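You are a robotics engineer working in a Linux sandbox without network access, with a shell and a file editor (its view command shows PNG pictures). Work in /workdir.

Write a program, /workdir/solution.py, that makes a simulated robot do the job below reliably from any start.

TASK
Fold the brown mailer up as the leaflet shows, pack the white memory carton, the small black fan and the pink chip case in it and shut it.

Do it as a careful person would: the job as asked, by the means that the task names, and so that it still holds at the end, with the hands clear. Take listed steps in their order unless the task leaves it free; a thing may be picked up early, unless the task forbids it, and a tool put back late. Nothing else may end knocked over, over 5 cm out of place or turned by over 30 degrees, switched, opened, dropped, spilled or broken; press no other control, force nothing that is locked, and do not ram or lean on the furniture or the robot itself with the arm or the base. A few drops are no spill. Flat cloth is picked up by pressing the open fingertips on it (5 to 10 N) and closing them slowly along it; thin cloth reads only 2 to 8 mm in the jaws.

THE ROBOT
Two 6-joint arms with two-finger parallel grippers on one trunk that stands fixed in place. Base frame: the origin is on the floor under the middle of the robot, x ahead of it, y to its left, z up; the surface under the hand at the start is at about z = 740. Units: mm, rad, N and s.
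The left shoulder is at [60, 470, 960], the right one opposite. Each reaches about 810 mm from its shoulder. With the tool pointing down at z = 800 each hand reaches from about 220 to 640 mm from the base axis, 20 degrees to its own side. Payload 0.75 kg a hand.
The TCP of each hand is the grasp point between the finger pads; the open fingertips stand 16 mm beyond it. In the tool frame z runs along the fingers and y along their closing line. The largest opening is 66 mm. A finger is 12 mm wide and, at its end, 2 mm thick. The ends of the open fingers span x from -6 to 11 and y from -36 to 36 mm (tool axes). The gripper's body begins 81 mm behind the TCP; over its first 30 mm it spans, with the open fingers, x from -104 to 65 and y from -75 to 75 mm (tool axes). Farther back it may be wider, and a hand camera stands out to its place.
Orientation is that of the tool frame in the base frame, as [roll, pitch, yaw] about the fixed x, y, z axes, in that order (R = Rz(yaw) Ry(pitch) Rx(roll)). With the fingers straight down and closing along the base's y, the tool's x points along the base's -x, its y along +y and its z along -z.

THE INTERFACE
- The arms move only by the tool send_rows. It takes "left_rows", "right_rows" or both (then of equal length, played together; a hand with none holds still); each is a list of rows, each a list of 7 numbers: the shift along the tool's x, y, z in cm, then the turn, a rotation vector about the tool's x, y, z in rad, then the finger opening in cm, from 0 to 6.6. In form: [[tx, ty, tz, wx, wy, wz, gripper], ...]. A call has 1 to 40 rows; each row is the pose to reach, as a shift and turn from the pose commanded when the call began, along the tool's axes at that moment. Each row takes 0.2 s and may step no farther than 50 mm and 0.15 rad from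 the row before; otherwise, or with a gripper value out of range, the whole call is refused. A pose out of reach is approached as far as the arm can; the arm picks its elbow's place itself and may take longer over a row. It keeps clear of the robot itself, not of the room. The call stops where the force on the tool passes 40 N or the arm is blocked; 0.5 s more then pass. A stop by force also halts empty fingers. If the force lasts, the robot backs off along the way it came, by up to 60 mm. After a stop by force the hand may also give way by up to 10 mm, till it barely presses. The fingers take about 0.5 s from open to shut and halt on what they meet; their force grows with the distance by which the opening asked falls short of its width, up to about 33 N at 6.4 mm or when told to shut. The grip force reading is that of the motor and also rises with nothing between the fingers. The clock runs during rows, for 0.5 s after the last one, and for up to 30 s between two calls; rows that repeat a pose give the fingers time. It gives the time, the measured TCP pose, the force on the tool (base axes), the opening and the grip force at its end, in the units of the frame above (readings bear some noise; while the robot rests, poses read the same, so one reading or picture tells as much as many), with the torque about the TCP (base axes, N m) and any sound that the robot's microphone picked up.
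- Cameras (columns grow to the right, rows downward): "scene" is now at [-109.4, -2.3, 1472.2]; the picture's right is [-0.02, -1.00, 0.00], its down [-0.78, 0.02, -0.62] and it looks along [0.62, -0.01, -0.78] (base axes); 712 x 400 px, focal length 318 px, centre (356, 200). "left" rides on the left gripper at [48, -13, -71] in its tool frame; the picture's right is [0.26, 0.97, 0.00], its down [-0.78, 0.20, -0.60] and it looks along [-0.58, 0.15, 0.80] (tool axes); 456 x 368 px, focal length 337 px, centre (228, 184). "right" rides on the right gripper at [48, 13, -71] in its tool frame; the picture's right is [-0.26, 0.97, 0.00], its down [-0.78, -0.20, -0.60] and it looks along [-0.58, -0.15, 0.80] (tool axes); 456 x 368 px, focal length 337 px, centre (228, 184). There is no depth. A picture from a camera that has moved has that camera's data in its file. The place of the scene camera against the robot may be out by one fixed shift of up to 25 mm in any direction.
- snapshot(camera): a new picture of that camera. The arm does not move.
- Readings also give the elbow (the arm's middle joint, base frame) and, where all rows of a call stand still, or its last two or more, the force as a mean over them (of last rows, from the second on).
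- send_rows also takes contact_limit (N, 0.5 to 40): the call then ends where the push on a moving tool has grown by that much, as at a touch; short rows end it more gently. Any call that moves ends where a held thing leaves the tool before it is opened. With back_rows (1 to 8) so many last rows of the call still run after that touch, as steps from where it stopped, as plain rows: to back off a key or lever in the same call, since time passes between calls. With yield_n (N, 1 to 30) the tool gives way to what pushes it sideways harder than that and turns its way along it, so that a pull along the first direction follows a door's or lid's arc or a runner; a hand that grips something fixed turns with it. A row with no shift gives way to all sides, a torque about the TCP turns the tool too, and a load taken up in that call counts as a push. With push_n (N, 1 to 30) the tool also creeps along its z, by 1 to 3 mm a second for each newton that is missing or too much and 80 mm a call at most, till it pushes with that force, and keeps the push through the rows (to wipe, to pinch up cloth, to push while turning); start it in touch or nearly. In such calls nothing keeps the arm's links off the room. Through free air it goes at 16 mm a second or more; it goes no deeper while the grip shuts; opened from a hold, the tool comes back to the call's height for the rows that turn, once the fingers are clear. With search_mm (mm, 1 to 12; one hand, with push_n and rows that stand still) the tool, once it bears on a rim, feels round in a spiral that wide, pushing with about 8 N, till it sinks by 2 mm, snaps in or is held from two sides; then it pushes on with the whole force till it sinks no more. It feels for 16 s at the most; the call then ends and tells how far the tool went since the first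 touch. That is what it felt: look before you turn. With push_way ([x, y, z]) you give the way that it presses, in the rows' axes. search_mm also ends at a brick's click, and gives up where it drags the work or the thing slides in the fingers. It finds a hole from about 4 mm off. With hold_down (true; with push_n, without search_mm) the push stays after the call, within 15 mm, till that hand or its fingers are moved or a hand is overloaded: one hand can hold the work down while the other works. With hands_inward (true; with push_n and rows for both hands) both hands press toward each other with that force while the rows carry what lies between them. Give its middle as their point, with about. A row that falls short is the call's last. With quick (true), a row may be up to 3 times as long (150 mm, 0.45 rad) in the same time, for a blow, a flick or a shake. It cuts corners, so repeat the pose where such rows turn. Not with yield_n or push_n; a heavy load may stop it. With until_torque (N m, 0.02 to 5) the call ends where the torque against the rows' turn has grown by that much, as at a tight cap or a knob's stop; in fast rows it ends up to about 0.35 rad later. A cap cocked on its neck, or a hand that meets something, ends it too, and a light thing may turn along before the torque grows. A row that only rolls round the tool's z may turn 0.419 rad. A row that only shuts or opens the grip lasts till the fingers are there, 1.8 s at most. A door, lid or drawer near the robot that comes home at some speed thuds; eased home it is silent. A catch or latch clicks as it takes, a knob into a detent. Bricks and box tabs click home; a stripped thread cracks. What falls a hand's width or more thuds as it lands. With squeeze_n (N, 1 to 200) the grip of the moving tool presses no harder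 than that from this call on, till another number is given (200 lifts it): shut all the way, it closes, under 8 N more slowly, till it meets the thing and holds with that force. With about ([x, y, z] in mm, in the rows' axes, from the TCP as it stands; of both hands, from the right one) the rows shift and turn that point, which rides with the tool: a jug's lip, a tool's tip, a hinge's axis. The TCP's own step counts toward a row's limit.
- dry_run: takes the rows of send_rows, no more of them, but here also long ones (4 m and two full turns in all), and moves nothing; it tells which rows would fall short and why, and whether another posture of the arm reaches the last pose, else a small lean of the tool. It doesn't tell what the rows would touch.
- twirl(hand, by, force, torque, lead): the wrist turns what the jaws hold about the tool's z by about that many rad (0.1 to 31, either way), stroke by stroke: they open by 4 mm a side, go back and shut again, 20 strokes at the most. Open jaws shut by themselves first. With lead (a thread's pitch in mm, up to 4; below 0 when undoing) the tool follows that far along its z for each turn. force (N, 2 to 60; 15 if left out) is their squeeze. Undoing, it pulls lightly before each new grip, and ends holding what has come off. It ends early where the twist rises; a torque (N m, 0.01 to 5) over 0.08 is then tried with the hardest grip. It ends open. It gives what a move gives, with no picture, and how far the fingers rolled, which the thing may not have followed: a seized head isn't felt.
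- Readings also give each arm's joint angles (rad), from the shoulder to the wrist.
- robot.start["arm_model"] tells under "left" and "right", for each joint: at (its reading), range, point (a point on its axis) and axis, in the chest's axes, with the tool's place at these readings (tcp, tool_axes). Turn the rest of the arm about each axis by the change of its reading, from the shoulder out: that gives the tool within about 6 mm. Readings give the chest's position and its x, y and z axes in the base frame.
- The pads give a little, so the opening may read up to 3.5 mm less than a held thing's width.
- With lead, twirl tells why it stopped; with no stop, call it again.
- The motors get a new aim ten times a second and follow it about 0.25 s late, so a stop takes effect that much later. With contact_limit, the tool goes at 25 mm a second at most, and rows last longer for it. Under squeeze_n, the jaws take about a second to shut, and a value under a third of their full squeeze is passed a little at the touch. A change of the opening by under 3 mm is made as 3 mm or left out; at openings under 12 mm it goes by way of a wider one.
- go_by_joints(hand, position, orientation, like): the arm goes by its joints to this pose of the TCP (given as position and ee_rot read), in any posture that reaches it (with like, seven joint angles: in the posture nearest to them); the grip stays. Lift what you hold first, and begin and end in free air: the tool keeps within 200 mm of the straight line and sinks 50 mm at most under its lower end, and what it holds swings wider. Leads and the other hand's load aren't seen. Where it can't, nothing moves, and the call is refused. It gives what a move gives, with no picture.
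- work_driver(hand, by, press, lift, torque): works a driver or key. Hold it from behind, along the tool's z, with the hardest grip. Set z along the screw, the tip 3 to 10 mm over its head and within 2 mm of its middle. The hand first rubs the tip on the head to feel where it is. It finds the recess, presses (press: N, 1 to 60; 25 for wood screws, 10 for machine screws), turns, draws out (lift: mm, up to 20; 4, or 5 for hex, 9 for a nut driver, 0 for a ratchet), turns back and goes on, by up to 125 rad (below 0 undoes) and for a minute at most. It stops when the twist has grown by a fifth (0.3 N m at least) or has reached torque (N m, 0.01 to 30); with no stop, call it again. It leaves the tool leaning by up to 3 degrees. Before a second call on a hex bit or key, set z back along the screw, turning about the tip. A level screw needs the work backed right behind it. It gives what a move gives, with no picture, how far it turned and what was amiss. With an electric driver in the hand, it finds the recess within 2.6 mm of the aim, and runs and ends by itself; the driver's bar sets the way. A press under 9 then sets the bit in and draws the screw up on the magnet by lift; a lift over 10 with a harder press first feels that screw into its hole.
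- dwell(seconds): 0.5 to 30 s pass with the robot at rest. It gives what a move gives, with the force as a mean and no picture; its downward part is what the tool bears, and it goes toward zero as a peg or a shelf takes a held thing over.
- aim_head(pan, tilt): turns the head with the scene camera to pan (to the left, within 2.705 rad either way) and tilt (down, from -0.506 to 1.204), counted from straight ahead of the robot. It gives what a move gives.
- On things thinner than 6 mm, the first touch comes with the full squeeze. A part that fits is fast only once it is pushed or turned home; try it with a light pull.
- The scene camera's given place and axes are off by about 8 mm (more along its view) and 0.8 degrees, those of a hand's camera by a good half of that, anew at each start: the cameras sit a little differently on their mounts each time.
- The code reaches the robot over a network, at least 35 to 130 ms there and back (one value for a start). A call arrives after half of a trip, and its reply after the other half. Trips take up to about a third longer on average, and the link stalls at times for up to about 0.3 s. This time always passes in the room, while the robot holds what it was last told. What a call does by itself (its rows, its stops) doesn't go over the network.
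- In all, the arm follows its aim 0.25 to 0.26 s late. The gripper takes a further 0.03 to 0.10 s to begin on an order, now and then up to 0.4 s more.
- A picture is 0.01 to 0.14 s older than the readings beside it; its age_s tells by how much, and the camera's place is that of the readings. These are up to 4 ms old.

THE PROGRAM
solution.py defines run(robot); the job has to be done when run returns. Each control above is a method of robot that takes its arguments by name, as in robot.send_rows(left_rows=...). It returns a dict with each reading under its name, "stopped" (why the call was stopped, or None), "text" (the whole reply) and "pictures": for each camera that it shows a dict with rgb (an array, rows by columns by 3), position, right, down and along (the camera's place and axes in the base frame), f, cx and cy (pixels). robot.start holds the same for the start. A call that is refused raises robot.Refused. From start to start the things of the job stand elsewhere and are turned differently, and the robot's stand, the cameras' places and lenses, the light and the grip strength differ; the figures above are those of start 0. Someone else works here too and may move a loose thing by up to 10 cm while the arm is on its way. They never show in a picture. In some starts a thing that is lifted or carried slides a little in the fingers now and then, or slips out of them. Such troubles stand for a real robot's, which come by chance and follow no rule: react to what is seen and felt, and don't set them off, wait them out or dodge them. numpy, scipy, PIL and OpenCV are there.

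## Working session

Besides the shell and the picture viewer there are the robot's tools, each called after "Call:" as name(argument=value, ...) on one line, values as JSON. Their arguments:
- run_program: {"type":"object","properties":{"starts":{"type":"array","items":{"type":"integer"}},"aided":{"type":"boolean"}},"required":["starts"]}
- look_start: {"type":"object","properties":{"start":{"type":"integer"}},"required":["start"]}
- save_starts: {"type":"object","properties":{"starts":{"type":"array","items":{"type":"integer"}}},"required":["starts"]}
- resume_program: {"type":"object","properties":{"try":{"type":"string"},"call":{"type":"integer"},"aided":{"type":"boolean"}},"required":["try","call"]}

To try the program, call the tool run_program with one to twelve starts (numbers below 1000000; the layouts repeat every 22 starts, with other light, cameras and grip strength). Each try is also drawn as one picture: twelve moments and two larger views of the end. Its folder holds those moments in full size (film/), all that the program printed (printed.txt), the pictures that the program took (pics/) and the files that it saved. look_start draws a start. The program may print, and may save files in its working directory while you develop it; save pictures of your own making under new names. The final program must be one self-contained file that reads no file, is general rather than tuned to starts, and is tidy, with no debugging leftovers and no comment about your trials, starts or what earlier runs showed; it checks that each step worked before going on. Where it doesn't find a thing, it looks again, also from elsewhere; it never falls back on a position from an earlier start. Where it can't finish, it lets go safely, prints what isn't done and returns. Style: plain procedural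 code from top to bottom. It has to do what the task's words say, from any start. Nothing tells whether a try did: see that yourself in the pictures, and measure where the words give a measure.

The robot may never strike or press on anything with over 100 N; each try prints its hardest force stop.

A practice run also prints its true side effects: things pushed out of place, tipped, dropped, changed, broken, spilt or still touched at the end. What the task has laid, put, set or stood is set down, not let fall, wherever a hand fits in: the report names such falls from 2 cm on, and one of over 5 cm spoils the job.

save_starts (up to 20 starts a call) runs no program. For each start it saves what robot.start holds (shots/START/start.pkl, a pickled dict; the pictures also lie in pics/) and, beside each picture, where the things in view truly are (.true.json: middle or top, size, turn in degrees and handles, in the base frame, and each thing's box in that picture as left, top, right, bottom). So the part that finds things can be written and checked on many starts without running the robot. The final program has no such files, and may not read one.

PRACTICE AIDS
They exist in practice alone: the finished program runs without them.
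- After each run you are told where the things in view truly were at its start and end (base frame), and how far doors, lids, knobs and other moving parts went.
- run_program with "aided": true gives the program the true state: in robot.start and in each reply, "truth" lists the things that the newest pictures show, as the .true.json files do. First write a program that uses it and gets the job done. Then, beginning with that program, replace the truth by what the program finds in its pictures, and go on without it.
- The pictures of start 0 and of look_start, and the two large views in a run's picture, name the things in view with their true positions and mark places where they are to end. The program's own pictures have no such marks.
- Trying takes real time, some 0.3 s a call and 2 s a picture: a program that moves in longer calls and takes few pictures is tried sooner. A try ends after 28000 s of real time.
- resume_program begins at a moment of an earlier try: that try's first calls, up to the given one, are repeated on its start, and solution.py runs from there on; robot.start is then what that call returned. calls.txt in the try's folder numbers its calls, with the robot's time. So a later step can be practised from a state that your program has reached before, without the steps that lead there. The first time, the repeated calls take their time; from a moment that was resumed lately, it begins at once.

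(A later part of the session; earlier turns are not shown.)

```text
truly, at the end (base frame, mm): brown mailer middle [363.0, 88.0, 741.0], turned -90.0 degrees; white memory carton middle [508.0, -159.0, 756.0], turned -4.0 degrees; brown mailer inside top [367.0, 88.0, 743.0], turned -90.0 degrees; small black fan middle [502.0, -244.0, 756.0], turned 1.0 degrees; pink chip case middle [512.0, -78.0, 756.0], turned -8.0 degrees; brown mailer left front ear middle [303.0, 209.0, 772.0], turned to 0.1 degrees (shut 90.0, open 0.0); brown mailer front wall middle [303.0, 88.0, 773.0], turned to 88.7 degrees (shut 90.0, open 0.0); brown mailer left lid wing middle [434.0, 198.0, 861.0], turned to 0.9 degrees (shut 90.0, open 0.0); brown mailer left outer wall middle [363.0, 218.0, 742.0], turned to 0.7 degrees (shut 90.0, open 0.0); brown mailer left wall top middle [362.0, 253.0, 742.0], turned to 1.0 degrees (shut 90.0, open 0.0); brown mailer lid middle [435.0, 88.0, 860.0], turned to -13.7 degrees (shut 90.0, open 0.0); brown mailer left back ear middle [440.0, 202.0, 772.0], turned to -44.7 degrees (shut 90.0, open 0.0); brown mailer left inner wall middle [362.0, 287.0, 744.0], turned to 1.0 degrees (shut 90.0, open 0.0); brown mailer back wall middle [422.0, 88.0, 773.0], turned to 90.5 degrees (shut 90.0, open 0.0); brown mailer tuck flap middle [455.0, 88.0, 943.0], turned to -1.1 degrees (shut 90.0, open 0.0); brown mailer right wall top middle [363.0, -7.0, 805.0], turned to 83.1 degrees (shut 90.0, open 0.0)
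truly, parts that move: brown mailer back wall turns from 90 (shut) to 0 (open) degrees: -0 at the start, -0.1 to 162.7 on the way, 90.5 at the end; brown mailer right back ear turns from 90 (shut) to 0 (open) degrees: 0 at the start, -45 to 158.2 on the way, 89.5 at the end; brown mailer lid turns from 90 (shut) to 0 (open) degrees: -0 at the start, -58.4 to 94.2 on the way, -13.7 at the end; brown mailer right outer wall turns from 90 (shut) to 0 (open) degrees: -0 at the start, -1.8 to 90.4 on the way, 89.6 at the end; brown mailer right lid wing turns from 90 (shut) to 0 (open) degrees: 0 at the start, -12.7 to 0.1 on the way, -1.3 at the end; brown mailer right wall top turns from 90 (shut) to 0 (open) degrees: 0 at the start, -0.2 to 99.2 on the way, 83.1 at the end; brown mailer left back ear turns from 90 (shut) to 0 (open) degrees: 0 at the start, -78.8 to 0.7 on the way, -44.7 at the end; brown mailer front wall turns from 90 (shut) to 0 (open) degrees: 0 at the start, 0 to 98.3 on the way, 88.7 at the end
Stopped: the right wall does not lock. Not done: folding the side walls, packing, shutting the lid.

start 8: the program ran to its end; ended at 1064 s after 555 calls; force stops 0; side effects: none; picture: runs/071_start8/film.png
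truly, at the start (base frame, mm): brown mailer middle [317.0, 221.0, 741.0], turned -78.0 degrees; white memory carton middle [524.0, -154.0, 756.0], turned -95.0 degrees; brown mailer inside top [321.0, 221.0, 743.0], turned -78.0 degrees; small black fan middle [440.0, -146.0, 756.0], turned -91.0 degrees; pink chip case middle [606.0, -161.0, 756.0], turned -100.0 degrees; brown mailer right outer wall middle [344.0, 93.0, 741.0], turned to -0.0 degrees (shut 90.0, open 0.0); brown mailer right front ear middle [255.0, 84.0, 741.0], turned to -0.0 degrees (shut 90.0, open 0.0); brown mailer right wall top middle [351.0, 59.0, 741.0], turned to 0.0 degrees (shut 90.0, open 0.0); brown mailer front wall middle [229.0, 202.0, 741.0], turned to 0.0 degrees (shut 90.0, open 0.0); brown mailer right back ear middle [429.0, 120.0, 741.0], turned to 0.0 degrees (shut 90.0, open 0.0); brown mailer back wall middle [406.0, 239.0, 741.0], turned to -0.0 degrees (shut 90.0, open 0.0); brown mailer right inner wall middle [358.0, 26.0, 741.0], turned to 0.0 degrees (shut 90.0, open 0.0); brown mailer right lid wing middle [516.0, 149.0, 741.0], turned to 0.0 degrees (shut 90.0, open 0.0); brown mailer left outer wall middle [291.0, 348.0, 741.0], turned to -0.0 degrees (shut 90.0, open 0.0); brown mailer lid middle [493.0, 257.0, 741.0], turned to -0.0 degrees (shut 90.0, open 0.0); brown mailer left front ear middle [205.0, 321.0, 741.0], turned to -0.0 degrees (shut 90.0, open 0.0)
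truly, at the end (base frame, mm): brown mailer right wall top middle [389.0, 5.0, 805.0], turned to 82.3 degrees (shut 90.0, open 0.0); brown mailer left wall top middle [401.0, 195.0, 805.0], turned to 81.6 degrees (shut 90.0, open 0.0); brown mailer right outer wall middle [389.0, 2.0, 773.0], turned to 89.6 degrees (shut 90.0, open 0.0); brown mailer right lid wing middle [390.0, 14.0, 780.0], turned to 92.1 degrees (shut 90.0, open 0.0); brown mailer right inner wall middle [390.0, 9.0, 774.0], turned to 97.0 degrees (shut 90.0, open 0.0); brown mailer left outer wall middle [401.0, 199.0, 773.0], turned to 89.6 degrees (shut 90.0, open 0.0); brown mailer left lid wing middle [400.0, 186.0, 781.0], turned to 92.8 degrees (shut 90.0, open 0.0); brown mailer left inner wall middle [400.0, 192.0, 774.0], turned to 97.7 degrees (shut 90.0, open 0.0); order board middle [525.0, -154.0, 744.0], turned -95.0 degrees; brown mailer lid middle [395.0, 100.0, 804.0], turned to 89.6 degrees (shut 90.0, open 0.0); brown mailer tuck flap middle [339.0, 104.0, 775.0], turned to 90.0 degrees (shut 90.0, open 0.0); brown mailer front wall middle [336.0, 104.0, 773.0], turned to 89.3 degrees (shut 90.0, open 0.0); brown mailer back wall middle [453.0, 97.0, 773.0], turned to 91.0 degrees (shut 90.0, open 0.0); red thumb nut middle [578.0, -492.0, 850.0], turned -90.0 degrees
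truly, parts that move: brown mailer right outer wall turns from 90 (shut) to 0 (open) degrees: -0 at the start, -1.8 to 90.5 on the way, 89.6 at the end; brown mailer right front ear turns from 90 (shut) to 0 (open) degrees: -0 at the start, -1 to 147.9 on the way, 89.5 at the end; brown mailer right wall top turns from 90 (shut) to 0 (open) degrees: 0 at the start, -0.3 to 98.2 on the way, 82.3 at the end; brown mailer front wall turns from 90 (shut) to 0 (open) degrees: 0 at the start, 0 to 101.7 on the way, 89.3 at the end; brown mailer right back ear turns from 90 (shut) to 0 (open) degrees: 0 at the start, -45 to 156.1 on the way, 89.5 at the end; brown mailer back wall turns from 90 (shut) to 0 (open) degrees: -0 at the start, -0.1 to 162.6 on the way, 91 at the end; brown mailer right inner wall turns from 90 (shut) to 0 (open) degrees: 0 at the start, -0.1 to 107.6 on the way, 97 at the end; brown mailer right lid wing turns from 90 (shut) to 0 (open) degrees: 0 at the start, -19.3 to 154.8 on the way, 92.1 at the end
The mailer is folded, packed and shut.

start 10: the program ran to its end; ended at 1083 s after 549 calls; force stops 0; side effects: none; picture: runs/071_start10/film.png
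truly, at the start (base frame, mm): brown mailer middle [273.0, 107.0, 741.0], turned -108.0 degrees; white memory carton middle [429.0, -253.0, 756.0], turned -68.0 degrees; brown mailer inside top [276.0, 105.0, 743.0], turned -108.0 degrees; small black fan middle [350.0, -284.0, 756.0], turned -64.0 degrees; pink chip case middle [505.0, -223.0, 756.0], turned -73.0 degrees; brown mailer back wall middle [359.0, 78.0, 741.0], turned to -0.0 degrees (shut 90.0, open 0.0); brown mailer right outer wall middle [232.0, -17.0, 741.0], turned to -0.0 degrees (shut 90.0, open 0.0); brown mailer right back ear middle [320.0, -36.0, 741.0], turned to 0.0 degrees (shut 90.0, open 0.0); brown mailer right wall top middle [221.0, -50.0, 741.0], turned to 0.0 degrees (shut 90.0, open 0.0); order board middle [429.0, -253.0, 744.0], turned -68.0 degrees; brown mailer front wall middle [187.0, 135.0, 741.0], turned to 0.0 degrees (shut 90.0, open 0.0); brown mailer right inner wall middle [211.0, -83.0, 741.0], turned to 0.0 degrees (shut 90.0, open 0.0); brown mailer lid middle [443.0, 51.0, 741.0], turned to -0.0 degrees (shut 90.0, open 0.0); brown mailer right lid wing middle [409.0, -54.0, 741.0], turned to 0.0 degrees (shut 90.0, open 0.0); brown mailer left back ear middle [395.0, 194.0, 741.0], turned to 0.0 degrees (shut 90.0, open 0.0); brown mailer left outer wall middle [313.0, 230.0, 741.0], turned to -0.0 degrees (shut 90.0, open 0.0)
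truly, at the end (base frame, mm): brown mailer left wall top middle [402.0, 197.0, 805.0], turned to 80.6 degrees (shut 90.0, open 0.0); brown mailer right wall top middle [400.0, 7.0, 805.0], turned to 81.2 degrees (shut 90.0, open 0.0); brown mailer left outer wall middle [402.0, 201.0, 773.0], turned to 89.6 degrees (shut 90.0, open 0.0); brown mailer right outer wall middle [399.0, 4.0, 773.0], turned to 89.6 degrees (shut 90.0, open 0.0); brown mailer left lid wing middle [402.0, 189.0, 780.0], turned to 91.1 degrees (shut 90.0, open 0.0); brown mailer right lid wing middle [400.0, 15.0, 780.0], turned to 89.0 degrees (shut 90.0, open 0.0); brown mailer left inner wall middle [402.0, 193.0, 775.0], turned to 98.7 degrees (shut 90.0, open 0.0); brown mailer right inner wall middle [400.0, 11.0, 775.0], turned to 98.1 degrees (shut 90.0, open 0.0); order board middle [429.0, -253.0, 744.0], turned -68.0 degrees; brown mailer lid middle [401.0, 102.0, 803.0], turned to 90.6 degrees (shut 90.0, open 0.0); brown mailer tuck flap middle [344.0, 103.0, 773.0], turned to 89.0 degrees (shut 90.0, open 0.0); brown mailer front wall middle [341.0, 103.0, 773.0], turned to 89.4 degrees (shut 90.0, open 0.0); brown mailer back wall middle [459.0, 101.0, 773.0], turned to 90.9 degrees (shut 90.0, open 0.0); blue t-shirt middle [652.0, 408.0, 784.0], its own corners (two of the hem, then the upper outer ends) [[558.0, 400.0, 743.0], [662.0, 426.0, 742.0], [571.0, 283.0, 752.0], [584.0, 467.0, 741.0]], the middle of its top edge [761.0, 376.0, 744.0], 12% lying open; mailer leaflet middle [744.0, -5.0, 873.0], turned -93.0 degrees
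truly, parts that move: brown mailer back wall turns from 90 (shut) to 0 (open) degrees: -0 at the start, -0.1 to 162.8 on the way, 90.9 at the end; brown mailer right outer wall turns from 90 (shut) to 0 (open) degrees: -0 at the start, -0.6 to 90.4 on the way, 89.6 at the end; brown mailer right back ear turns from 90 (shut) to 0 (open) degrees: 0 at the start, -45.1 to 157 on the way, 89.5 at the end; brown mailer right wall top turns from 90 (shut) to 0 (open) degrees: 0 at the start, -0.3 to 98.1 on the way, 81.2 at the end; brown mailer front wall turns from 90 (shut) to 0 (open) degrees: 0 at the start, 0 to 97.4 on the way, 89.4 at the end; brown mailer right inner wall turns from 90 (shut) to 0 (open) degrees: 0 at the start, 0 to 110.3 on the way, 98.1 at the end; brown mailer lid turns from 90 (shut) to 0 (open) degrees: -0 at the start, -58 to 96.1 on the way, 90.6 at the end; brown mailer right lid wing turns from 90 (shut) to 0 (open) degrees: 0 at the start, -10.9 to 144.5 on the way, 89 at the end
The mailer is folded, packed and shut.

start 11: the program ran to its end; ended at 1274 s after 672 calls; force stops 0; side effects: none; picture: runs/071_start11/film.png
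truly, at the start (base frame, mm): brown mailer middle [316.0, 181.0, 741.0], turned -76.0 degrees; white memory carton middle [510.0, -237.0, 756.0], turned -176.0 degrees; brown mailer inside top [320.0, 182.0, 743.0], turned -76.0 degrees; small black fan middle [505.0, -153.0, 756.0], turned -172.0 degrees; pink chip case middle [516.0, -319.0, 756.0], turned 179.0 degrees; order board middle [510.0, -237.0, 744.0], turned -176.0 degrees; red thumb nut middle [578.0, -542.0, 850.0], turned -90.0 degrees; brown mailer front wall middle [229.0, 160.0, 741.0], turned to 0.0 degrees (shut 90.0, open 0.0); brown mailer back wall middle [405.0, 203.0, 741.0], turned to -0.0 degrees (shut 90.0, open 0.0); brown mailer right outer wall middle [347.0, 55.0, 741.0], turned to -0.0 degrees (shut 90.0, open 0.0); brown mailer right front ear middle [259.0, 42.0, 741.0], turned to -0.0 degrees (shut 90.0, open 0.0); brown mailer right back ear middle [432.0, 85.0, 741.0], turned to 0.0 degrees (shut 90.0, open 0.0); brown mailer right wall top middle [356.0, 21.0, 741.0], turned to 0.0 degrees (shut 90.0, open 0.0); brown mailer left outer wall middle [286.0, 307.0, 741.0], turned to -0.0 degrees (shut 90.0, open 0.0); brown mailer right inner wall middle [364.0, -12.0, 741.0], turned to 0.0 degrees (shut 90.0, open 0.0); brown mailer left front ear middle [201.0, 278.0, 741.0], turned to -0.0 degrees (shut 90.0, open 0.0)
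truly, at the end (base frame, mm): brown mailer right wall top middle [406.0, 8.0, 805.0], turned to 82.4 degrees (shut 90.0, open 0.0); brown mailer left wall top middle [419.0, 198.0, 805.0], turned to 80.0 degrees (shut 90.0, open 0.0); brown mailer right outer wall middle [406.0, 4.0, 773.0], turned to 89.6 degrees (shut 90.0, open 0.0); brown mailer right lid wing middle [407.0, 16.0, 780.0], turned to 90.8 degrees (shut 90.0, open 0.0); brown mailer right inner wall middle [406.0, 12.0, 774.0], turned to 96.9 degrees (shut 90.0, open 0.0); brown mailer left outer wall middle [419.0, 201.0, 773.0], turned to 89.6 degrees (shut 90.0, open 0.0); brown mailer left lid wing middle [418.0, 189.0, 780.0], turned to 91.0 degrees (shut 90.0, open 0.0); brown mailer left inner wall middle [418.0, 194.0, 775.0], turned to 99.3 degrees (shut 90.0, open 0.0); order board middle [510.0, -237.0, 744.0], turned -176.0 degrees; brown mailer lid middle [413.0, 103.0, 803.0], turned to 90.4 degrees (shut 90.0, open 0.0); brown mailer tuck flap middle [356.0, 106.0, 773.0], turned to 89.2 degrees (shut 90.0, open 0.0); brown mailer front wall middle [353.0, 107.0, 773.0], turned to 89.1 degrees (shut 90.0, open 0.0); brown mailer back wall middle [471.0, 99.0, 773.0], turned to 91.2 degrees (shut 90.0, open 0.0); blue t-shirt middle [702.0, 458.0, 784.0], its own corners (two of the hem, then the upper outer ends) [[608.0, 450.0, 743.0], [712.0, 476.0, 742.0], [621.0, 333.0, 752.0], [634.0, 517.0, 741.0]], the middle of its top edge [811.0, 426.0, 744.0], 12% lying open
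truly, parts that move: brown mailer front wall turns from 90 (shut) to 0 (open) degrees: 0 at the start, 0 to 101.7 on the way, 89.1 at the end; brown mailer back wall turns from 90 (shut) to 0 (open) degrees: -0 at the start, -0.1 to 162.8 on the way, 91.2 at the end; brown mailer right outer wall turns from 90 (shut) to 0 (open) degrees: -0 at the start, -2 to 90.4 on the way, 89.6 at the end; brown mailer right front ear turns from 90 (shut) to 0 (open) degrees: -0 at the start, -0.8 to 150.5 on the way, 89.5 at the end; brown mailer right back ear turns from 90 (shut) to 0 (open) degrees: 0 at the start, -45 to 155.4 on the way, 89.5 at the end; brown mailer right wall top turns from 90 (shut) to 0 (open) degrees: 0 at the start, -0.2 to 98.7 on the way, 82.4 at the end; brown mailer left outer wall turns from 90 (shut) to 0 (open) degrees: -0 at the start, -1.3 to 90.6 on the way, 89.6 at the end; brown mailer right inner wall turns from 90 (shut) to 0 (open) degrees: 0 at the start, 0 to 110.6 on the way, 96.9 at the end
The mailer is folded, packed and shut.

start 13: the program ran to its end; ended at 560 s after 277 calls; force stops 0; side effects: none; picture: runs/071_start13/film.png
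truly, at the start (base frame, mm): brown mailer middle [282.0, 190.0, 741.0], turned -112.0 degrees; white memory carton middle [499.0, -176.0, 756.0], turned -161.0 degrees; brown mailer inside top [286.0, 189.0, 743.0], turned -112.0 degrees; small black fan middle [471.0, -95.0, 756.0], turned -157.0 degrees; pink chip case middle [526.0, -253.0, 756.0], turned -166.0 degrees; brown mailer back wall middle [366.0, 156.0, 741.0], turned to -0.0 degrees (shut 90.0, open 0.0); brown mailer right back ear middle [319.0, 44.0, 741.0], turned to 0.0 degrees (shut 90.0, open 0.0); brown mailer right outer wall middle [233.0, 70.0, 741.0], turned to -0.0 degrees (shut 90.0, open 0.0); brown mailer front wall middle [199.0, 224.0, 741.0], turned to 0.0 degrees (shut 90.0, open 0.0); brown mailer lid middle [449.0, 123.0, 741.0], turned to -0.0 degrees (shut 90.0, open 0.0); brown mailer left back ear middle [411.0, 269.0, 741.0], turned to 0.0 degrees (shut 90.0, open 0.0); brown mailer left outer wall middle [331.0, 311.0, 741.0], turned to -0.0 degrees (shut 90.0, open 0.0); brown mailer right wall top middle [220.0, 38.0, 741.0], turned to 0.0 degrees (shut 90.0, open 0.0); brown mailer right lid wing middle [408.0, 20.0, 741.0], turned to 0.0 degrees (shut 90.0, open 0.0); order board middle [499.0, -176.0, 744.0], turned -161.0 degrees; brown mailer left wall top middle [345.0, 343.0, 741.0], turned to 0.0 degrees (shut 90.0, open 0.0)
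truly, at the end (base frame, mm): brown mailer middle [425.0, 139.0, 741.0], turned -111.0 degrees; white memory carton middle [502.0, -178.0, 756.0], turned -161.0 degrees; brown mailer inside top [428.0, 138.0, 743.0], turned -111.0 degrees; small black fan middle [474.0, -97.0, 756.0], turned -157.0 degrees; pink chip case middle [527.0, -255.0, 756.0], turned -166.0 degrees; brown mailer left front ear middle [396.0, 280.0, 765.0], turned to 1.0 degrees (shut 90.0, open 0.0); brown mailer front wall middle [351.0, 168.0, 766.0], turned to 50.4 degrees (shut 90.0, open 0.0); brown mailer left outer wall middle [471.0, 260.0, 742.0], turned to 0.0 degrees (shut 90.0, open 0.0); brown mailer left lid wing middle [534.0, 215.0, 861.0], turned to 1.0 degrees (shut 90.0, open 0.0); brown mailer left wall top middle [484.0, 293.0, 742.0], turned to 1.0 degrees (shut 90.0, open 0.0); brown mailer lid middle [494.0, 112.0, 860.0], turned to -15.0 degrees (shut 90.0, open 0.0); brown mailer left inner wall middle [496.0, 325.0, 743.0], turned to 1.1 degrees (shut 90.0, open 0.0); brown mailer left back ear middle [538.0, 217.0, 772.0], turned to -45.2 degrees (shut 90.0, open 0.0); brown mailer back wall middle [480.0, 118.0, 773.0], turned to 89.5 degrees (shut 90.0, open 0.0); brown mailer right front ear middle [333.0, 66.0, 781.0], turned to 76.2 degrees (shut 90.0, open 0.0); brown mailer tuck flap middle [516.0, 104.0, 942.0], turned to -1.2 degrees (shut 90.0, open 0.0)
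truly, parts that move: brown mailer back wall turns from 90 (shut) to 0 (open) degrees: -0 at the start, -0.1 to 162.8 on the way, 89.5 at the end; brown mailer right back ear turns from 90 (shut) to 0 (open) degrees: 0 at the start, -45 to 158.2 on the way, 93.7 at the end; brown mailer right outer wall turns from 90 (shut) to 0 (open) degrees: -0 at the start, -2.8 to 16.3 on the way, 3.5 at the end; brown mailer front wall turns from 90 (shut) to 0 (open) degrees: 0 at the start, 0 to 101.8 on the way, 50.4 at the end; brown mailer lid turns from 90 (shut) to 0 (open) degrees: -0 at the start, -58.4 to 92.4 on the way, -15 at the end; brown mailer left back ear turns from 90 (shut) to 0 (open) degrees: 0 at the start, -78.8 to 0.7 on the way, -45.2 at the end; brown mailer left outer wall turns from 90 (shut) to 0 (open) degrees: -0 at the start, -0 to 2.3 on the way, 0 at the end; brown mailer right wall top turns from 90 (shut) to 0 (open) degrees: 0 at the start, -0.1 to 69.2 on the way, 48.6 at the end
Stopped: the right flap does not come up. Not done: folding the side walls, packing, shutting the lid.

start 15: the program ran to its end; ended at 1010 s after 513 calls; force stops 0; side effects: none; picture: runs/071_start15/film.png
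truly, at the start (base frame, mm): brown mailer middle [298.0, 75.0, 741.0], turned -82.0 degrees; white memory carton middle [419.0, -257.0, 756.0], turned -76.0 degrees; brown mailer inside top [302.0, 76.0, 743.0], turned -82.0 degrees; small black fan middle [336.0, -278.0, 756.0], turned -72.0 degrees; pink chip case middle [498.0, -236.0, 756.0], turned -81.0 degrees; brown mailer front wall middle [208.0, 63.0, 741.0], turned to 0.0 degrees (shut 90.0, open 0.0); order board middle [419.0, -257.0, 744.0], turned -76.0 degrees; brown mailer back wall middle [387.0, 88.0, 741.0], turned to -0.0 degrees (shut 90.0, open 0.0); brown mailer right outer wall middle [316.0, -53.0, 741.0], turned to -0.0 degrees (shut 90.0, open 0.0); red thumb nut middle [528.0, -592.0, 850.0], turned -90.0 degrees; brown mailer right front ear middle [226.0, -57.0, 741.0], turned to -0.0 degrees (shut 90.0, open 0.0); brown mailer right wall top middle [321.0, -88.0, 741.0], turned to 0.0 degrees (shut 90.0, open 0.0); brown mailer right back ear middle [403.0, -32.0, 741.0], turned to 0.0 degrees (shut 90.0, open 0.0); brown mailer left outer wall middle [280.0, 204.0, 741.0], turned to -0.0 degrees (shut 90.0, open 0.0); spacer sleeve middle [528.0, -592.0, 825.0], turned -90.0 degrees; brown mailer left back ear middle [369.0, 208.0, 741.0], turned to 0.0 degrees (shut 90.0, open 0.0)
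truly, at the end (base frame, mm): brown mailer middle [440.0, 99.0, 741.0], turned -87.0 degrees; white memory carton middle [447.0, 48.0, 751.0], turned -178.0 degrees; brown mailer inside top [444.0, 99.0, 743.0], turned -87.0 degrees; small black fan middle [445.0, 154.0, 751.0], turned -179.0 degrees; pink chip case middle [443.0, 99.0, 751.0], turned -176.0 degrees; brown mailer left lid wing middle [435.0, 185.0, 827.0], turned to 91.9 degrees (shut 90.0, open 0.0); brown mailer left wall top middle [435.0, 194.0, 805.0], turned to 81.3 degrees (shut 90.0, open 0.0); brown mailer right lid wing middle [444.0, 13.0, 827.0], turned to 91.8 degrees (shut 90.0, open 0.0); brown mailer tuck flap middle [386.0, 96.0, 877.0], turned to 54.8 degrees (shut 90.0, open 0.0); brown mailer left outer wall middle [435.0, 198.0, 773.0], turned to 89.6 degrees (shut 90.0, open 0.0); brown mailer right wall top middle [445.0, 4.0, 805.0], turned to 87.1 degrees (shut 90.0, open 0.0); brown mailer left inner wall middle [435.0, 191.0, 775.0], turned to 97.9 degrees (shut 90.0, open 0.0); brown mailer lid middle [456.0, 100.0, 844.0], turned to 45.9 degrees (shut 90.0, open 0.0); order board middle [419.0, -257.0, 744.0], turned -76.0 degrees; brown mailer right outer wall middle [445.0, 1.0, 773.0], turned to 89.6 degrees (shut 90.0, open 0.0); brown mailer right inner wall middle [445.0, 8.0, 774.0], turned to 92.3 degrees (shut 90.0, open 0.0)
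truly, parts that move: brown mailer front wall turns from 90 (shut) to 0 (open) degrees: 0 at the start, 0 to 101.1 on the way, 90.9 at the end; brown mailer back wall turns from 90 (shut) to 0 (open) degrees: -0 at the start, -0.1 to 162.9 on the way, 91.2 at the end; brown mailer right outer wall turns from 90 (shut) to 0 (open) degrees: -0 at the start, -2.1 to 90.5 on the way, 89.6 at the end; brown mailer right front ear turns from 90 (shut) to 0 (open) degrees: -0 at the start, -0.7 to 152.2 on the way, 89.5 at the end; brown mailer right wall top turns from 90 (shut) to 0 (open) degrees: 0 at the start, -0.2 to 98.1 on the way, 87.1 at the end; brown mailer right back ear turns from 90 (shut) to 0 (open) degrees: 0 at the start, -45.1 to 156.1 on the way, 89.5 at the end; brown mailer left outer wall turns from 90 (shut) to 0 (open) degrees: -0 at the start, -2.4 to 90.5 on the way, 89.6 at the end; brown mailer left back ear turns from 90 (shut) to 0 (open) degrees: 0 at the start, -78.8 to 158.5 on the way, 89.5 at the end
Stopped: the mailer does not look as it should. Not done: shutting the lid.

start 17: the program ran to its end; ended at 1137 s after 594 calls; force stops 1, the hardest at 46 N; side effects: none; picture: runs/071_start17/film.png
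truly, at the start (base frame, mm): brown mailer middle [273.0, 163.0, 741.0], turned -65.0 degrees; white memory carton middle [410.0, -237.0, 756.0], turned -112.0 degrees; brown mailer inside top [276.0, 165.0, 743.0], turned -65.0 degrees; small black fan middle [331.0, -206.0, 756.0], turned -108.0 degrees; pink chip case middle [486.0, -268.0, 756.0], turned -117.0 degrees; brown mailer right outer wall middle [327.0, 45.0, 741.0], turned to -0.0 degrees (shut 90.0, open 0.0); brown mailer right back ear middle [404.0, 90.0, 741.0], turned to 0.0 degrees (shut 90.0, open 0.0); brown mailer right wall top middle [341.0, 13.0, 741.0], turned to 0.0 degrees (shut 90.0, open 0.0); brown mailer right inner wall middle [356.0, -18.0, 741.0], turned to 0.0 degrees (shut 90.0, open 0.0); brown mailer back wall middle [355.0, 201.0, 741.0], turned to -0.0 degrees (shut 90.0, open 0.0); order board middle [410.0, -237.0, 744.0], turned -112.0 degrees; brown mailer right front ear middle [242.0, 16.0, 741.0], turned to -0.0 degrees (shut 90.0, open 0.0); brown mailer right lid wing middle [482.0, 138.0, 741.0], turned to 0.0 degrees (shut 90.0, open 0.0); brown mailer front wall middle [191.0, 126.0, 741.0], turned to 0.0 degrees (shut 90.0, open 0.0); brown mailer lid middle [436.0, 238.0, 741.0], turned to -0.0 degrees (shut 90.0, open 0.0); brown mailer left back ear middle [303.0, 310.0, 741.0], turned to 0.0 degrees (shut 90.0, open 0.0)
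truly, at the end (base frame, mm): brown mailer middle [489.0, 88.0, 741.0], turned -88.0 degrees; white memory carton middle [497.0, 29.0, 751.0], turned -175.0 degrees; brown mailer inside top [493.0, 89.0, 743.0], turned -88.0 degrees; small black fan middle [494.0, 146.0, 751.0], turned -95.0 degrees; pink chip case middle [491.0, 85.0, 751.0], turned -178.0 degrees; brown mailer left lid wing middle [483.0, 176.0, 821.0], turned to 89.0 degrees (shut 90.0, open 0.0); brown mailer left wall top middle [485.0, 183.0, 805.0], turned to 81.3 degrees (shut 90.0, open 0.0); brown mailer tuck flap middle [427.0, 86.0, 876.0], turned to 32.1 degrees (shut 90.0, open 0.0); brown mailer right lid wing middle [490.0, 3.0, 821.0], turned to 94.3 degrees (shut 90.0, open 0.0); brown mailer left outer wall middle [485.0, 187.0, 773.0], turned to 89.6 degrees (shut 90.0, open 0.0); brown mailer left inner wall middle [485.0, 180.0, 775.0], turned to 98.0 degrees (shut 90.0, open 0.0); brown mailer right wall top middle [493.0, -7.0, 805.0], turned to 82.3 degrees (shut 90.0, open 0.0); order board middle [410.0, -237.0, 744.0], turned -112.0 degrees; brown mailer lid middle [501.0, 89.0, 839.0], turned to 51.8 degrees (shut 90.0, open 0.0); brown mailer right outer wall middle [493.0, -10.0, 773.0], turned to 89.6 degrees (shut 90.0, open 0.0); brown mailer right inner wall middle [493.0, -3.0, 774.0], turned to 97.0 degrees (shut 90.0, open 0.0)
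truly, parts that move: brown mailer right outer wall turns from 90 (shut) to 0 (open) degrees: -0 at the start, -1.8 to 90.5 on the way, 89.6 at the end; brown mailer right back ear turns from 90 (shut) to 0 (open) degrees: 0 at the start, -45.2 to 155.5 on the way, 89.5 at the end; brown mailer right wall top turns from 90 (shut) to 0 (open) degrees: 0 at the start, -0.3 to 98.6 on the way, 82.3 at the end; brown mailer right inner wall turns from 90 (shut) to 0 (open) degrees: 0 at the start, 0 to 109 on the way, 97 at the end; brown mailer back wall turns from 90 (shut) to 0 (open) degrees: -0 at the start, -0.1 to 163.1 on the way, 91.2 at the end; brown mailer right front ear turns from 90 (shut) to 0 (open) degrees: -0 at the start, -0.8 to 155.5 on the way, 89.5 at the end; brown mailer right lid wing turns from 90 (shut) to 0 (open) degrees: 0 at the start, -19 to 159.2 on the way, 94.3 at the end; brown mailer front wall turns from 90 (shut) to 0 (open) degrees: 0 at the start, 0 to 101.3 on the way, 90.6 at the end
Stopped: the lid does not shut. Not done: shutting the lid.
```

```bash
cd /workdir && cat src/c_see.py src/d_look.py
```

```text
# ---------------------------------------------------------------- pictures

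PLATE = (195., 833.)
SEATS = {camera: np.eye(4) for camera in (*HANDS, 'scene')}
BLANK = np.array(mirrored([
    (-111, .1), (-113, 6), (-118, 9.5), (-122, 10.5), (-122, 95.5), (-119, 96), (-119, 123), (-104, 149.8),
    (-60.5, 150), (-60.5, 162.3), (-56.5, 162.3), (-56.5, 168), (-53.2, 229.2), (-42, 229.2), (-40, 231.5),
    (-22, 231.5), (-20, 229.2), (20, 229.2), (22, 231.5), (40, 231.5), (42, 229.2), (53.2, 229.2), (56.5, 168),
    (56.5, 162.3), (60.5, 162.3), (60.5, 150), (104, 149.8), (119, 123), (119, 96), (122, 95.5), (123, 88),
    (125.3, 94), (129.2, 104.6), (136, 114), (144.8, 123), (158, 132.8), (172.4, 141), (211.3, 141), (229.5, 88),
    (237, 88), (237, 82.5), (273, 82.5), (283, 79.7), (290.7, 72.3), (293.7, 61.5)]))


def nudge(x):
    return pose(spin(np.radians(x[:3])), x[3:6])


def on_table(x, y, yaw):
    return pose(turn(Z, yaw), [x, y, TABLE])


def picture(camera):
    return view_of(camera, NOW['robot'].snapshot(camera=camera)['pictures'][camera])


def view_of(camera, shot):
    """A picture with its camera's pose, its brightness and its tint (card is redder than the table)."""
    rgb = cv2.GaussianBlur(shot['rgb'].astype(np.float32), (0, 0), .7)
    given = camera_pose(shot)
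    light, tint = rgb.mean(2), np.log((rgb[..., 0] + 12) / (rgb[..., 2] + 12))
    dim = .45 * np.percentile(light, 80)
    bright = light > dim
    grey = tint[bright & (abs(tint) < .14)]
    view = dict(camera=camera, f=shot['f'], centre=np.array([shot['cx'], shot['cy']]) - .5, given=given, rgb=rgb,
                light=light, bright=bright, tint=tint - (np.median(grey) if grey.size > 500 else .03))
    if camera in HANDS:
        view['q'] = solve(camera, given @ inverse(ARM[camera]['mount']), ARM[camera]['q'], -.1)[0]
    view['eye'] = eye(view, SEATS[camera], ARM.get(camera, {}).get('offset'))
    seen = ~behind_plate(view) & (light > .3 * dim)
    card = np.clip((view['tint'] - np.interp(light, [0, 230], [.27, .11])) / .04, -1, 1)
    table = (bright | (view['tint'] < -.18)) & (~near_arms(view) | (light > 1.65 * dim))
    view.update(bright=bright & seen, card=card * seen * (table | (card > 0)))
    return view


def near_arms(view):
    """The pixels that may show an arm, other than the one that carries the camera."""
    mask = np.zeros(view['light'].shape, np.uint8)
    for hand in set(HANDS) - {view['camera']}:
        M, points, _ = chain(hand, joints(hand))
        balls = [(point, 55) for point in np.linspace(points[2], apply(M, [0, 0, -200]), 10)]
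        balls += [(apply(M, [x, 0, z]), radius) for x, z, radius in ((0, -170, 60), (0, -100, 90), (-78, -120, 50), (0, -35, 45))]
        for point, radius in balls:
            depth = apply(inverse(view['eye']), point)[2]
            if depth > 100:
                cv2.circle(mask, project(view, view['eye'], point).astype(int).tolist(), int(radius * view['f'] / depth), 1, -1)
    return mask > 0


def behind_plate(view):
    """The pixels that show the robot's own base plate."""
    v, u = np.indices(view['light'].shape)
    rays = np.dstack([(u - view['centre'][0]), (v - view['centre'][1]), np.full(u.shape, view['f'])]) @ view['eye'][:3, :3].T
    x, _, z = view['eye'][:3, 3]
    return (rays[..., 2] < 0) & (z > PLATE[1]) & ((x - PLATE[0]) * -rays[..., 2] + (z - PLATE[1]) * rays[..., 0] < 0)


def eye(view, seat, offset):
    hand = view['camera']
    return (forward(hand, view['q'] + offset) @ ARM[hand]['mount'] if hand in HANDS else view['given']) @ seat


def project(view, C, points):
    p = (points - C[:3, 3]) @ C[:3, :3]
    return p[..., :2] / np.maximum(p[..., 2:], 1) * view['f'] + view['centre']


def from_above(view, image, corner, size, pitch, z, border=cv2.BORDER_CONSTANT):
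    """An image of the view, resampled as a map of a level plane (rows along y, columns along x)."""
    y, x = np.mgrid[:size[1], :size[0]] * pitch
    uv = project(view, view['eye'], np.dstack([x + corner[0], y + corner[1], np.full(x.shape, z)]))
    return cv2.remap(image.astype(np.float32), uv.astype(np.float32), None, cv2.INTER_LINEAR, borderMode=border)


def dashes(line, spacing, shortest=0.):
    """Short pieces along a line of points, each as a pair of points."""
    pieces = []
    for a, b in zip(line, line[1:]):
        length = np.linalg.norm(b - a)
        count = max(1, int(length / spacing)) if length > shortest else 0
        pieces += [[a + (b - a) * (i + 1) / (count + 1) + k * unit(b - a) for k in (0, .1)] for i in range(count)]
    return np.array(pieces)


def find_edges(image, valid, pieces, radius, least):
    """Across each projected piece, the steepest fall of the image toward its right: index, place and normal."""
    along = pieces[:, 1] - pieces[:, 0]
    normal = along[:, ::-1] * [-1, 1] / (np.linalg.norm(along, axis=1)[:, None] + 1e-9)
    offsets = np.arange(-radius, radius + .01, .5 if radius > 6 else .25)

    def sample(layer, shift):
        uv = pieces[:, :1] + (offsets + shift)[:, None] * normal[:, None]
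        return map_coordinates(layer.astype(np.float32), [uv[..., 1], uv[..., 0]], order=1)
    fall = (sample(image, -1) - sample(image, 1)) * (sample(valid, -2.5) * sample(valid, 2.5) > .9)
    best = fall.argmax(1)
    index = np.flatnonzero((fall.max(1) > least) & (best > 0) & (best < len(offsets) - 1))
    peak = np.maximum(fall - .6 * fall.max(1)[:, None], 0) * (abs(offsets - offsets[best, None]) < 2) + 1e-9
    return index, (pieces[:, 0] + (peak @ offsets / peak.sum(1))[:, None] * normal)[index], normal[index]


def fit(model, searches, spread, radii, x=None):
    """Parameters that lay the model's projected pieces on the edges found; also the misses (px) in each picture."""
    x = np.zeros(len(spread)) if x is None else x
    for radius in radii:
        found = [search(pieces, radius) for search, pieces in zip(searches, model(x))]

        def misses(x):
            return [((pieces[index, 0] - uv) * normal).sum(1) for pieces, (index, uv, normal) in zip(model(x), found)]
        scale = max(.5, radius / 5)
        x = least_squares(lambda x: np.concatenate([miss / np.sqrt(1 + (miss / scale) ** 2 / 2) for miss in misses(x)]
                                                   + [x / spread * 2 * scale]), x, x_scale=spread, max_nfev=8).x
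    return x, misses(x)


# ---------------------------------------------------------------- finding the blank, and calibrating on it

RIM = dashes(np.c_[BLANK, np.full(len(BLANK), CARD)][[0, *range(len(BLANK))[::-1]]], 5, 7)
LOOKOUTS = {'left': [((460, 340, 970), 135), ((460, 200, 1070), 0), ((260, 60, 1070), 315), ((260, 200, 1070), 90),
                     ((460, 200, 1070), 225), ((260, 340, 1070), 270)],
            'right': [((260, -140, 970), 270), ((460, -20, 1070), 0), ((260, 80, 1070), 0), ((260, 80, 1070), 135),
                      ((360, -140, 970), 180), ((460, -200, 1020), 180)]}


def rim_search(view):
    return lambda pieces, radius: find_edges(view['tint'], view['bright'], pieces, radius, .06)


def finger_rims(hand):
    """The outlines of the open fingertips as the hand's own camera sees them, in the tool frame."""
    rims = []
    for k in (-1, 1):
        low, high = (1.4, 4.1) if k != SIDES[hand] else (3.4, 3.2)
        line = np.array([(-1.65 - low, 33 * k, 0), (-1.65, 33 * k, 16), (8.6, 33 * k, 16), (8.6 + high, 33 * k, 6)])
        rims.append(dashes(line[::k], 2.))
    return np.concatenate(rims)


def match_mailer(view, near, reach, yaws):
    """The pose near a point that lays the mailer's shape best on the card in a picture, and its score (1 at best)."""
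    pitch, half = 4., 85
    corner = np.asarray(near[:2]) - reach - half * pitch
    chart = from_above(view, view['card'], corner, [int(2 * reach / pitch) + 2 * half + 1] * 2, pitch, TABLE + CARD / 2)
    camera, found = view['eye'][:3, 3], []
    for yaw in yaws:
        shape = np.zeros((2 * half + 1,) * 2, np.float32)
        for name, frame in folded(NOW['angles']).items():
            rays = apply(on_table(near[0], near[1], yaw) @ frame, OUTLINES[name]) - camera
            shadow = camera + rays * (TABLE + CARD / 2 - camera[2]) / np.minimum(rays[:, 2:], -50)
            cv2.fillPoly(shape, [((shadow[:, :2] - near[:2]) / pitch + half).round().astype(np.int32)], 1)
        _, score, _, cell = cv2.minMaxLoc(cv2.matchTemplate(chart, shape, cv2.TM_CCORR))
        found.append((score / shape.sum(), *(corner + (np.array(cell) + half) * pitch), yaw))
    score, x, y, yaw = max(found)
    return on_table(x, y, yaw), score


def facing(hand, position, target, roll=None):
    """The tool pose that puts the hand's camera at a position and points it at a target."""
    along = unit(np.asarray(target, float) - position)
    right = unit(np.cross(along, along * [-1, -1, 0] if roll is None else turn(Z, roll)[:, 0]))
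    return pose(np.c_[right, np.cross(along, right), along], position) @ inverse(ARM[hand]['mount'])


def seen_alone(view, guess):
    """The camera's pose in the blank's frame from this picture alone, or None."""
    C = inverse(match_mailer(view, guess[:3, 3], 100, heading(guess) + np.arange(-18, 19, 3))[0]) @ view['eye']
    for _ in range(2):
        x, (misses,) = fit(lambda x: [project(view, nudge(x) @ C, RIM)], [rim_search(view)],
                           np.array([6., 6, 6, 30, 30, 30]), (36, 24, 16, 10, 6, 3))
        C = nudge(x) @ C
    return C if (abs(misses) < 1).sum() > 60 else None


def seat_by_fingers(hand, view, light):
    """The shift of a hand camera on its mount that puts the fingertips where they show."""
    shifts = np.mgrid[-16:17, -16:17, -18:19:2].reshape(3, -1).T.astype(float)
    pieces = project(view, np.eye(4), apply(inverse(ARM[hand]['mount']), finger_rims(hand)) - shifts[:, None, None])
    along = pieces[..., 1, :] - pieces[..., 0, :]
    normal = along[..., ::-1] * [-1, 1] / np.linalg.norm(along, axis=-1)[..., None]
    outside, inside = (map_coordinates(light, (pieces[..., 0, :] + k * normal).T[::-1], order=1) for k in (-3, 3))
    return shifts[(outside - inside).sum(0).argmax()]


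def fit_arms(views, box):
    """Fit the joint offsets, the cameras' seats and the blank's pose to pictures of the blank and the fingertips."""
    def unpack(x):
        return (dict(left=np.radians(x[:6]), right=np.radians(x[6:12]), scene=None),
                dict(left=nudge(x[12:18]), right=nudge(x[18:24]), scene=nudge(x[24:30])),
                box @ pose(turn(Z, x[32]), [x[30], x[31], 0]))

    def model(x):
        offsets, seats, blank = unpack(x)
        eyes = [inverse(blank) @ eye(view, seats[view['camera']], offsets[view['camera']]) for view in views]
        return ([project(view, C, RIM) for view, C in zip(views, eyes)]
                + [project(own[hand][0], ARM[hand]['mount'] @ seats[hand], fingers[hand]) for hand in HANDS])

    def rim(view):
        alone = project(view, view['alone'], RIM)
        return lambda pieces, radius: rim_search(view)(alone if radius > 3 else pieces, 3)

    def tips(hand):
        return lambda pieces, radius: find_edges(light[hand], light[hand] >= 0, pieces, min(radius, 6), 15)
    own = {hand: [view for view in views if view['camera'] == hand] for hand in HANDS}
    light = {hand: np.max([view['light'] for view in own[hand]], 0) for hand in HANDS}
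    fingers = {hand: finger_rims(hand) for hand in HANDS}
    x = np.zeros(33)
    x[15:18], x[21:24] = (seat_by_fingers(hand, own[hand][0], light[hand]) for hand in HANDS)
    spread = np.array([1.5, 1, 1, 3, 2, 3] * 2 + [.5, .5, .5, 4, 4, 4] * 2 + [.8, .8, .8, 15, 15, 15, 30, 30, 4])
    x, misses = fit(model, [*map(rim, views), *map(tips, HANDS)], spread, (100, 20, 6, 3, 3), x)
    agreeing = [(abs(miss) < 2).sum() > max(10, .6 * len(miss)) for miss in misses]
    return unpack(x), agreeing[0] and sum(agreeing) >= len(agreeing) - 1


def park(hand, nearer=80):
    """Hold a hand clear of the mailer, with its camera on it."""
    x, y, _ = NOW['box'][:3, 3]
    swing(hand, facing(hand, [x - nearer, y + 300 * SIDES[hand], 1040], [x + 25, y, TABLE + 55]), grip=66, rest=2)


def stand_back():
    for hand in HANDS:
        swing(hand, facing(hand, [240, 420 * SIDES[hand], 1060], [380, 80, TABLE]), grip=66, rest=2)


def find_blank():
    for pan in (.05, .35, -.25):
        take_readings(NOW['robot'].aim_head(pan=pan, tilt=.97))
        stand_back()
        view = picture('scene')
        box, score = match_mailer(view, [380, 100], 280, range(-180, 180, 5))
        if score > .4:
            return view, box
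    raise GiveUp('the mailer is not to be seen')


def calibrate():
    """Find the blank and use it to learn how the arms and the cameras truly stand."""
    for _ in attempts('the pictures of the mailer do not agree'):
        scene, box = find_blank()
        views = [scene]
        for hand in HANDS:
            for position, roll in LOOKOUTS[hand]:
                goal = facing(hand, position, apply(box, [40, 0, 0]), roll)
                if posture_for(hand, [goal])[1] < 5:
                    swing(hand, goal, rest=2)
                    views.append(picture(hand))
            stand_back()
        views.append(picture('scene'))
        for view in views:
            view['alone'] = seen_alone(view, box)
        views = [view for view in views if view['alone'] is not None]
        if all(sum(view['camera'] == camera for view in views) >= (4 if camera in HANDS else 2) for camera in SEATS):
            (offsets, seats, NOW['box']), agreed = fit_arms(views, box)
            if agreed:
                SEATS.update(seats)
                for hand, arm in ARM.items():
                    arm.update(aim=arm['aim'] - arm['offset'] + offsets[hand], offset=offsets[hand])
                return

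# ---------------------------------------------------------------- following the mailer

RIMS = {name: dashes(np.r_[outline, outline[:1]], 6) for name, outline in OUTLINES.items()}


def drawn(view, box, angles):
    """For each pixel, the number of the panel that shows there, or 0."""
    labels = np.zeros(view['light'].shape, np.uint8)
    shapes = [apply(box @ frame, OUTLINES[name]) for name, frame in folded(angles).items()]
    depths = [np.linalg.norm(shape.mean(0) - view['eye'][:3, 3]) + 20 * ('ear' in name) for name, shape in zip(PANELS, shapes)]
    for number in np.argsort(depths)[::-1]:
        cv2.fillPoly(labels, [(8 * project(view, view['eye'], shapes[number])).astype(np.int32)], int(number) + 1, shift=3)
    return labels


def agreement(views, box, angles):
    """The area (mm2) of card that a shape covers, less what it covers of the table and of unevenly lit card."""
    total = 0
    for view in views:
        labels = drawn(view, box, angles)
        shown = labels > 0
        labels, card, shade = labels[shown], view['card'][shown], np.log(view['light'][shown] + 5)
        weight = np.maximum(card, 0)
        means = np.bincount(labels, shade * weight) / (np.bincount(labels, weight) + 1e-9)
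        pixel = np.linalg.norm((view['eye'] - box)[:3, 3]) / view['f']
        total += (card - weight * np.minimum(1.5 * abs(shade - means[labels]), .8)).sum() * pixel ** 2
    return total


def scan_creases(views, box, angles, names, turns):
    """Try each of these creases at other angles, keeping the best."""
    for name in sorted(names, key=CREASES.index):
        trials = [{**angles, name: angles[name] + turned} for turned in turns]
        if name == 'back':
            trials += [{**trial, 'lid': angles['lid'] - turned} for trial, turned in zip(trials, turns)]
        angles = max(trials, key=lambda trial: agreement(views, box, trial) - 4 * abs(trial[name] - angle(name)))
    return angles


def silhouette(view, box, angles):
    """The pieces of each panel's rim that show against the background, all running the same way round."""
    labels, rims = drawn(view, box, angles), {}
    for number, (name, frame) in enumerate(folded(angles).items(), 1):
        C = inverse(box @ frame) @ view['eye']
        pieces = np.r_[RIMS[name], RIMS[name][:, ::-1]]
        uv = project(view, C, pieces)
        normal = (uv[:, 1] - uv[:, 0])[:, ::-1] * [-1, 1]
        normal /= np.linalg.norm(normal, axis=1)[:, None] + 1e-9
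        inside, outside = (map_coordinates(labels, (uv[:, 0] + k * normal).T[::-1], order=0, cval=99) for k in (-1.5, 2.5))
        outward = np.sign(((project(view, C, pieces + Z) - uv)[:, 0] * normal).sum(1))
        rims[name] = (pieces + outward[:, None, None] * Z * CARD / 2)[(inside == number) & (outside == 0)]
    return rims


def fit_mailer(views, box, angles, doubtful, radii):
    """Lay the mailer's silhouette on the card's edges, by its pose and all its creases."""
    def unpack(x):
        return box @ pose(turn(Z, x[2]), [x[0], x[1], 0]), dict(zip(CREASES, likely + x[3:]))

    def model(x):
        moved, bent = unpack(x)
        frames = folded(bent)
        return [project(view, inverse(moved) @ view['eye'], np.concatenate([apply(frames[name], rim[name]) for name in PANELS]))
                for view, rim in zip(views, rims)]

    def search(view):
        warmth = view['tint'] * view['light']
        return lambda pieces, radius: find_edges(warmth, abs(view['card']), pieces, radius * (1 + (view['camera'] in HANDS)), 8)
    rims = [silhouette(view, box, angles) for view in views]
    likely = np.array([angles[name] if name in doubtful else angle(name) for name in CREASES])
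    spread = np.r_[20, 20, 6, [6 if name in doubtful else 1.2 for name in CREASES]]
    start = np.r_[0, 0, 0, [angles[name] for name in CREASES] - likely]
    return unpack(fit(model, [*map(search, views)], spread, radii, start)[0])


def bare_table(view, box, angles):
    """The area (mm2) that shows as table in a band just within the mailer's outline."""
    pixel = np.linalg.norm((view['eye'] - box)[:3, 3]) / view['f']
    within = cv2.distanceTransform((drawn(view, box, angles) > 0).astype(np.uint8), cv2.DIST_L2, 3) * pixel
    return ((view['card'] < -.5) & (abs(within - 10) < 5)).sum() * pixel ** 2


def track(views, doubtful):
    """Find the mailer's pose and creases in the pictures; False if they do not fit."""
    box, angles = NOW['box'], NOW['angles']
    for reach, turned in ((128, 36), (24, 6)):
        found = match_mailer(views[-1], box[:3, 3], reach, heading(box) + np.arange(-turned, turned + 1, 3))[0]
        box = max((box, found), key=lambda box: agreement(views, box, angles))
    box, angles = fit_mailer(views, box, angles, doubtful, (8, 5))
    for turns, radii in ((range(-90, 91, 6), (5, 3)), (range(-6, 7, 2), (3, 2))):
        box, angles = fit_mailer(views, box, scan_creases(views, box, angles, doubtful, turns), doubtful, radii)
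    if np.mean([bare_table(view, box, angles) for view in views]) > 600:
        return False
    NOW.update(box=box, angles=angles)
    return True


def look(holder=None, **expected):
    """Bring the mailer's pose and its creases up to date; the creases just worked on come with their likely angles."""
    expected = {name.replace('_', ' '): angle for name, angle in expected.items()}
    NOW['angles'].update(expected)
    free = [hand for hand in HANDS if hand != holder]
    for attempt in attempts('the mailer does not look as it should', 2):
        for hand in free:
            park(hand, (80, 30)[attempt])
        views = [picture(camera) for camera in (*free, 'scene')]
        if track(views, CREASES if attempt else list(expected)):
            chart_obstacles(views[-1])
            return


def in_place():
    """Whether the scene camera still shows the mailer where it was."""
    return bare_table(picture('scene'), NOW['box'], NOW['angles']) < 400


def angle(name):
    return NOW['angles'][name]


# ---------------------------------------------------------------- room on the table

CHART = dict(corner=np.array([0., -600]), size=(225, 325), pitch=4.)


def chart_obstacles(scene):
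    """Keep a map of the distance to the blue things on the table: the board and the cloth."""
    chart = from_above(scene, scene['tint'] < -.18, z=TABLE + 8, **CHART)
    _, patches, sizes, _ = cv2.connectedComponentsWithStats((chart > .5).astype(np.uint8))
    chart = (patches > 0) & (sizes[patches, cv2.CC_STAT_AREA] > 200)
    NOW['blue'] = NOW.get('blue', chart) | chart
    NOW['room'] = cv2.distanceTransform((~NOW['blue']).astype(np.uint8), cv2.DIST_L2, 5) * CHART['pitch']


def near_edge(scene):
    """How far ahead of the robot the table is seen to begin."""
    lit = from_above(scene, scene['bright'], (150, -150), (70, 130), 3, TABLE).mean(0)
    return 150 + 3 * np.flatnonzero(np.r_[0, lit] < .5)[-1]


def spot(x, y, yaw, turns=(0,), nearer=(0, -10), **wrists):
    """The pose nearest to the wished one to which the mailer slides freely, and at which the wrists reach their work."""
    frames = folded(NOW['angles'])
    points = np.concatenate([apply(frames[name], RIMS[name][:, 0]) for name in PANELS])
    points = points[points[:, 2] < 30]
    margin = np.where(points[:, 1] > 0, 25, 8)
    here = np.r_[NOW['box'][:2, 3], heading(NOW['box'])]

    def room(where):
        cells = (apply(on_table(*where), points)[:, :2] - CHART['corner']) / CHART['pitch']
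        return map_coordinates(NOW['room'], cells.T[::-1], order=1, mode='nearest')

    def cost(shift):
        goal = np.add((x, y, yaw), shift)
        crowding = sum(np.maximum(margin * share - room(here + (goal - here) * share), 0).sum() for share in (.4, .7, 1))
        overreach = sum(max(0, np.linalg.norm(apply(on_table(*goal), wrist) - ARM[hand]['points'][1]) - 582)
                        for hand, wrist in wrists.items())
        return np.abs(shift) @ [4, 1, 4] + 3 * crowding + 100 * overreach
    shifts = [(dx, dy, turned) for dx in (10, *nearer) for dy in range(-64, 121, 8) for turned in turns]
    return on_table(*np.add((x, y, yaw), min(shifts, key=cost)))
```

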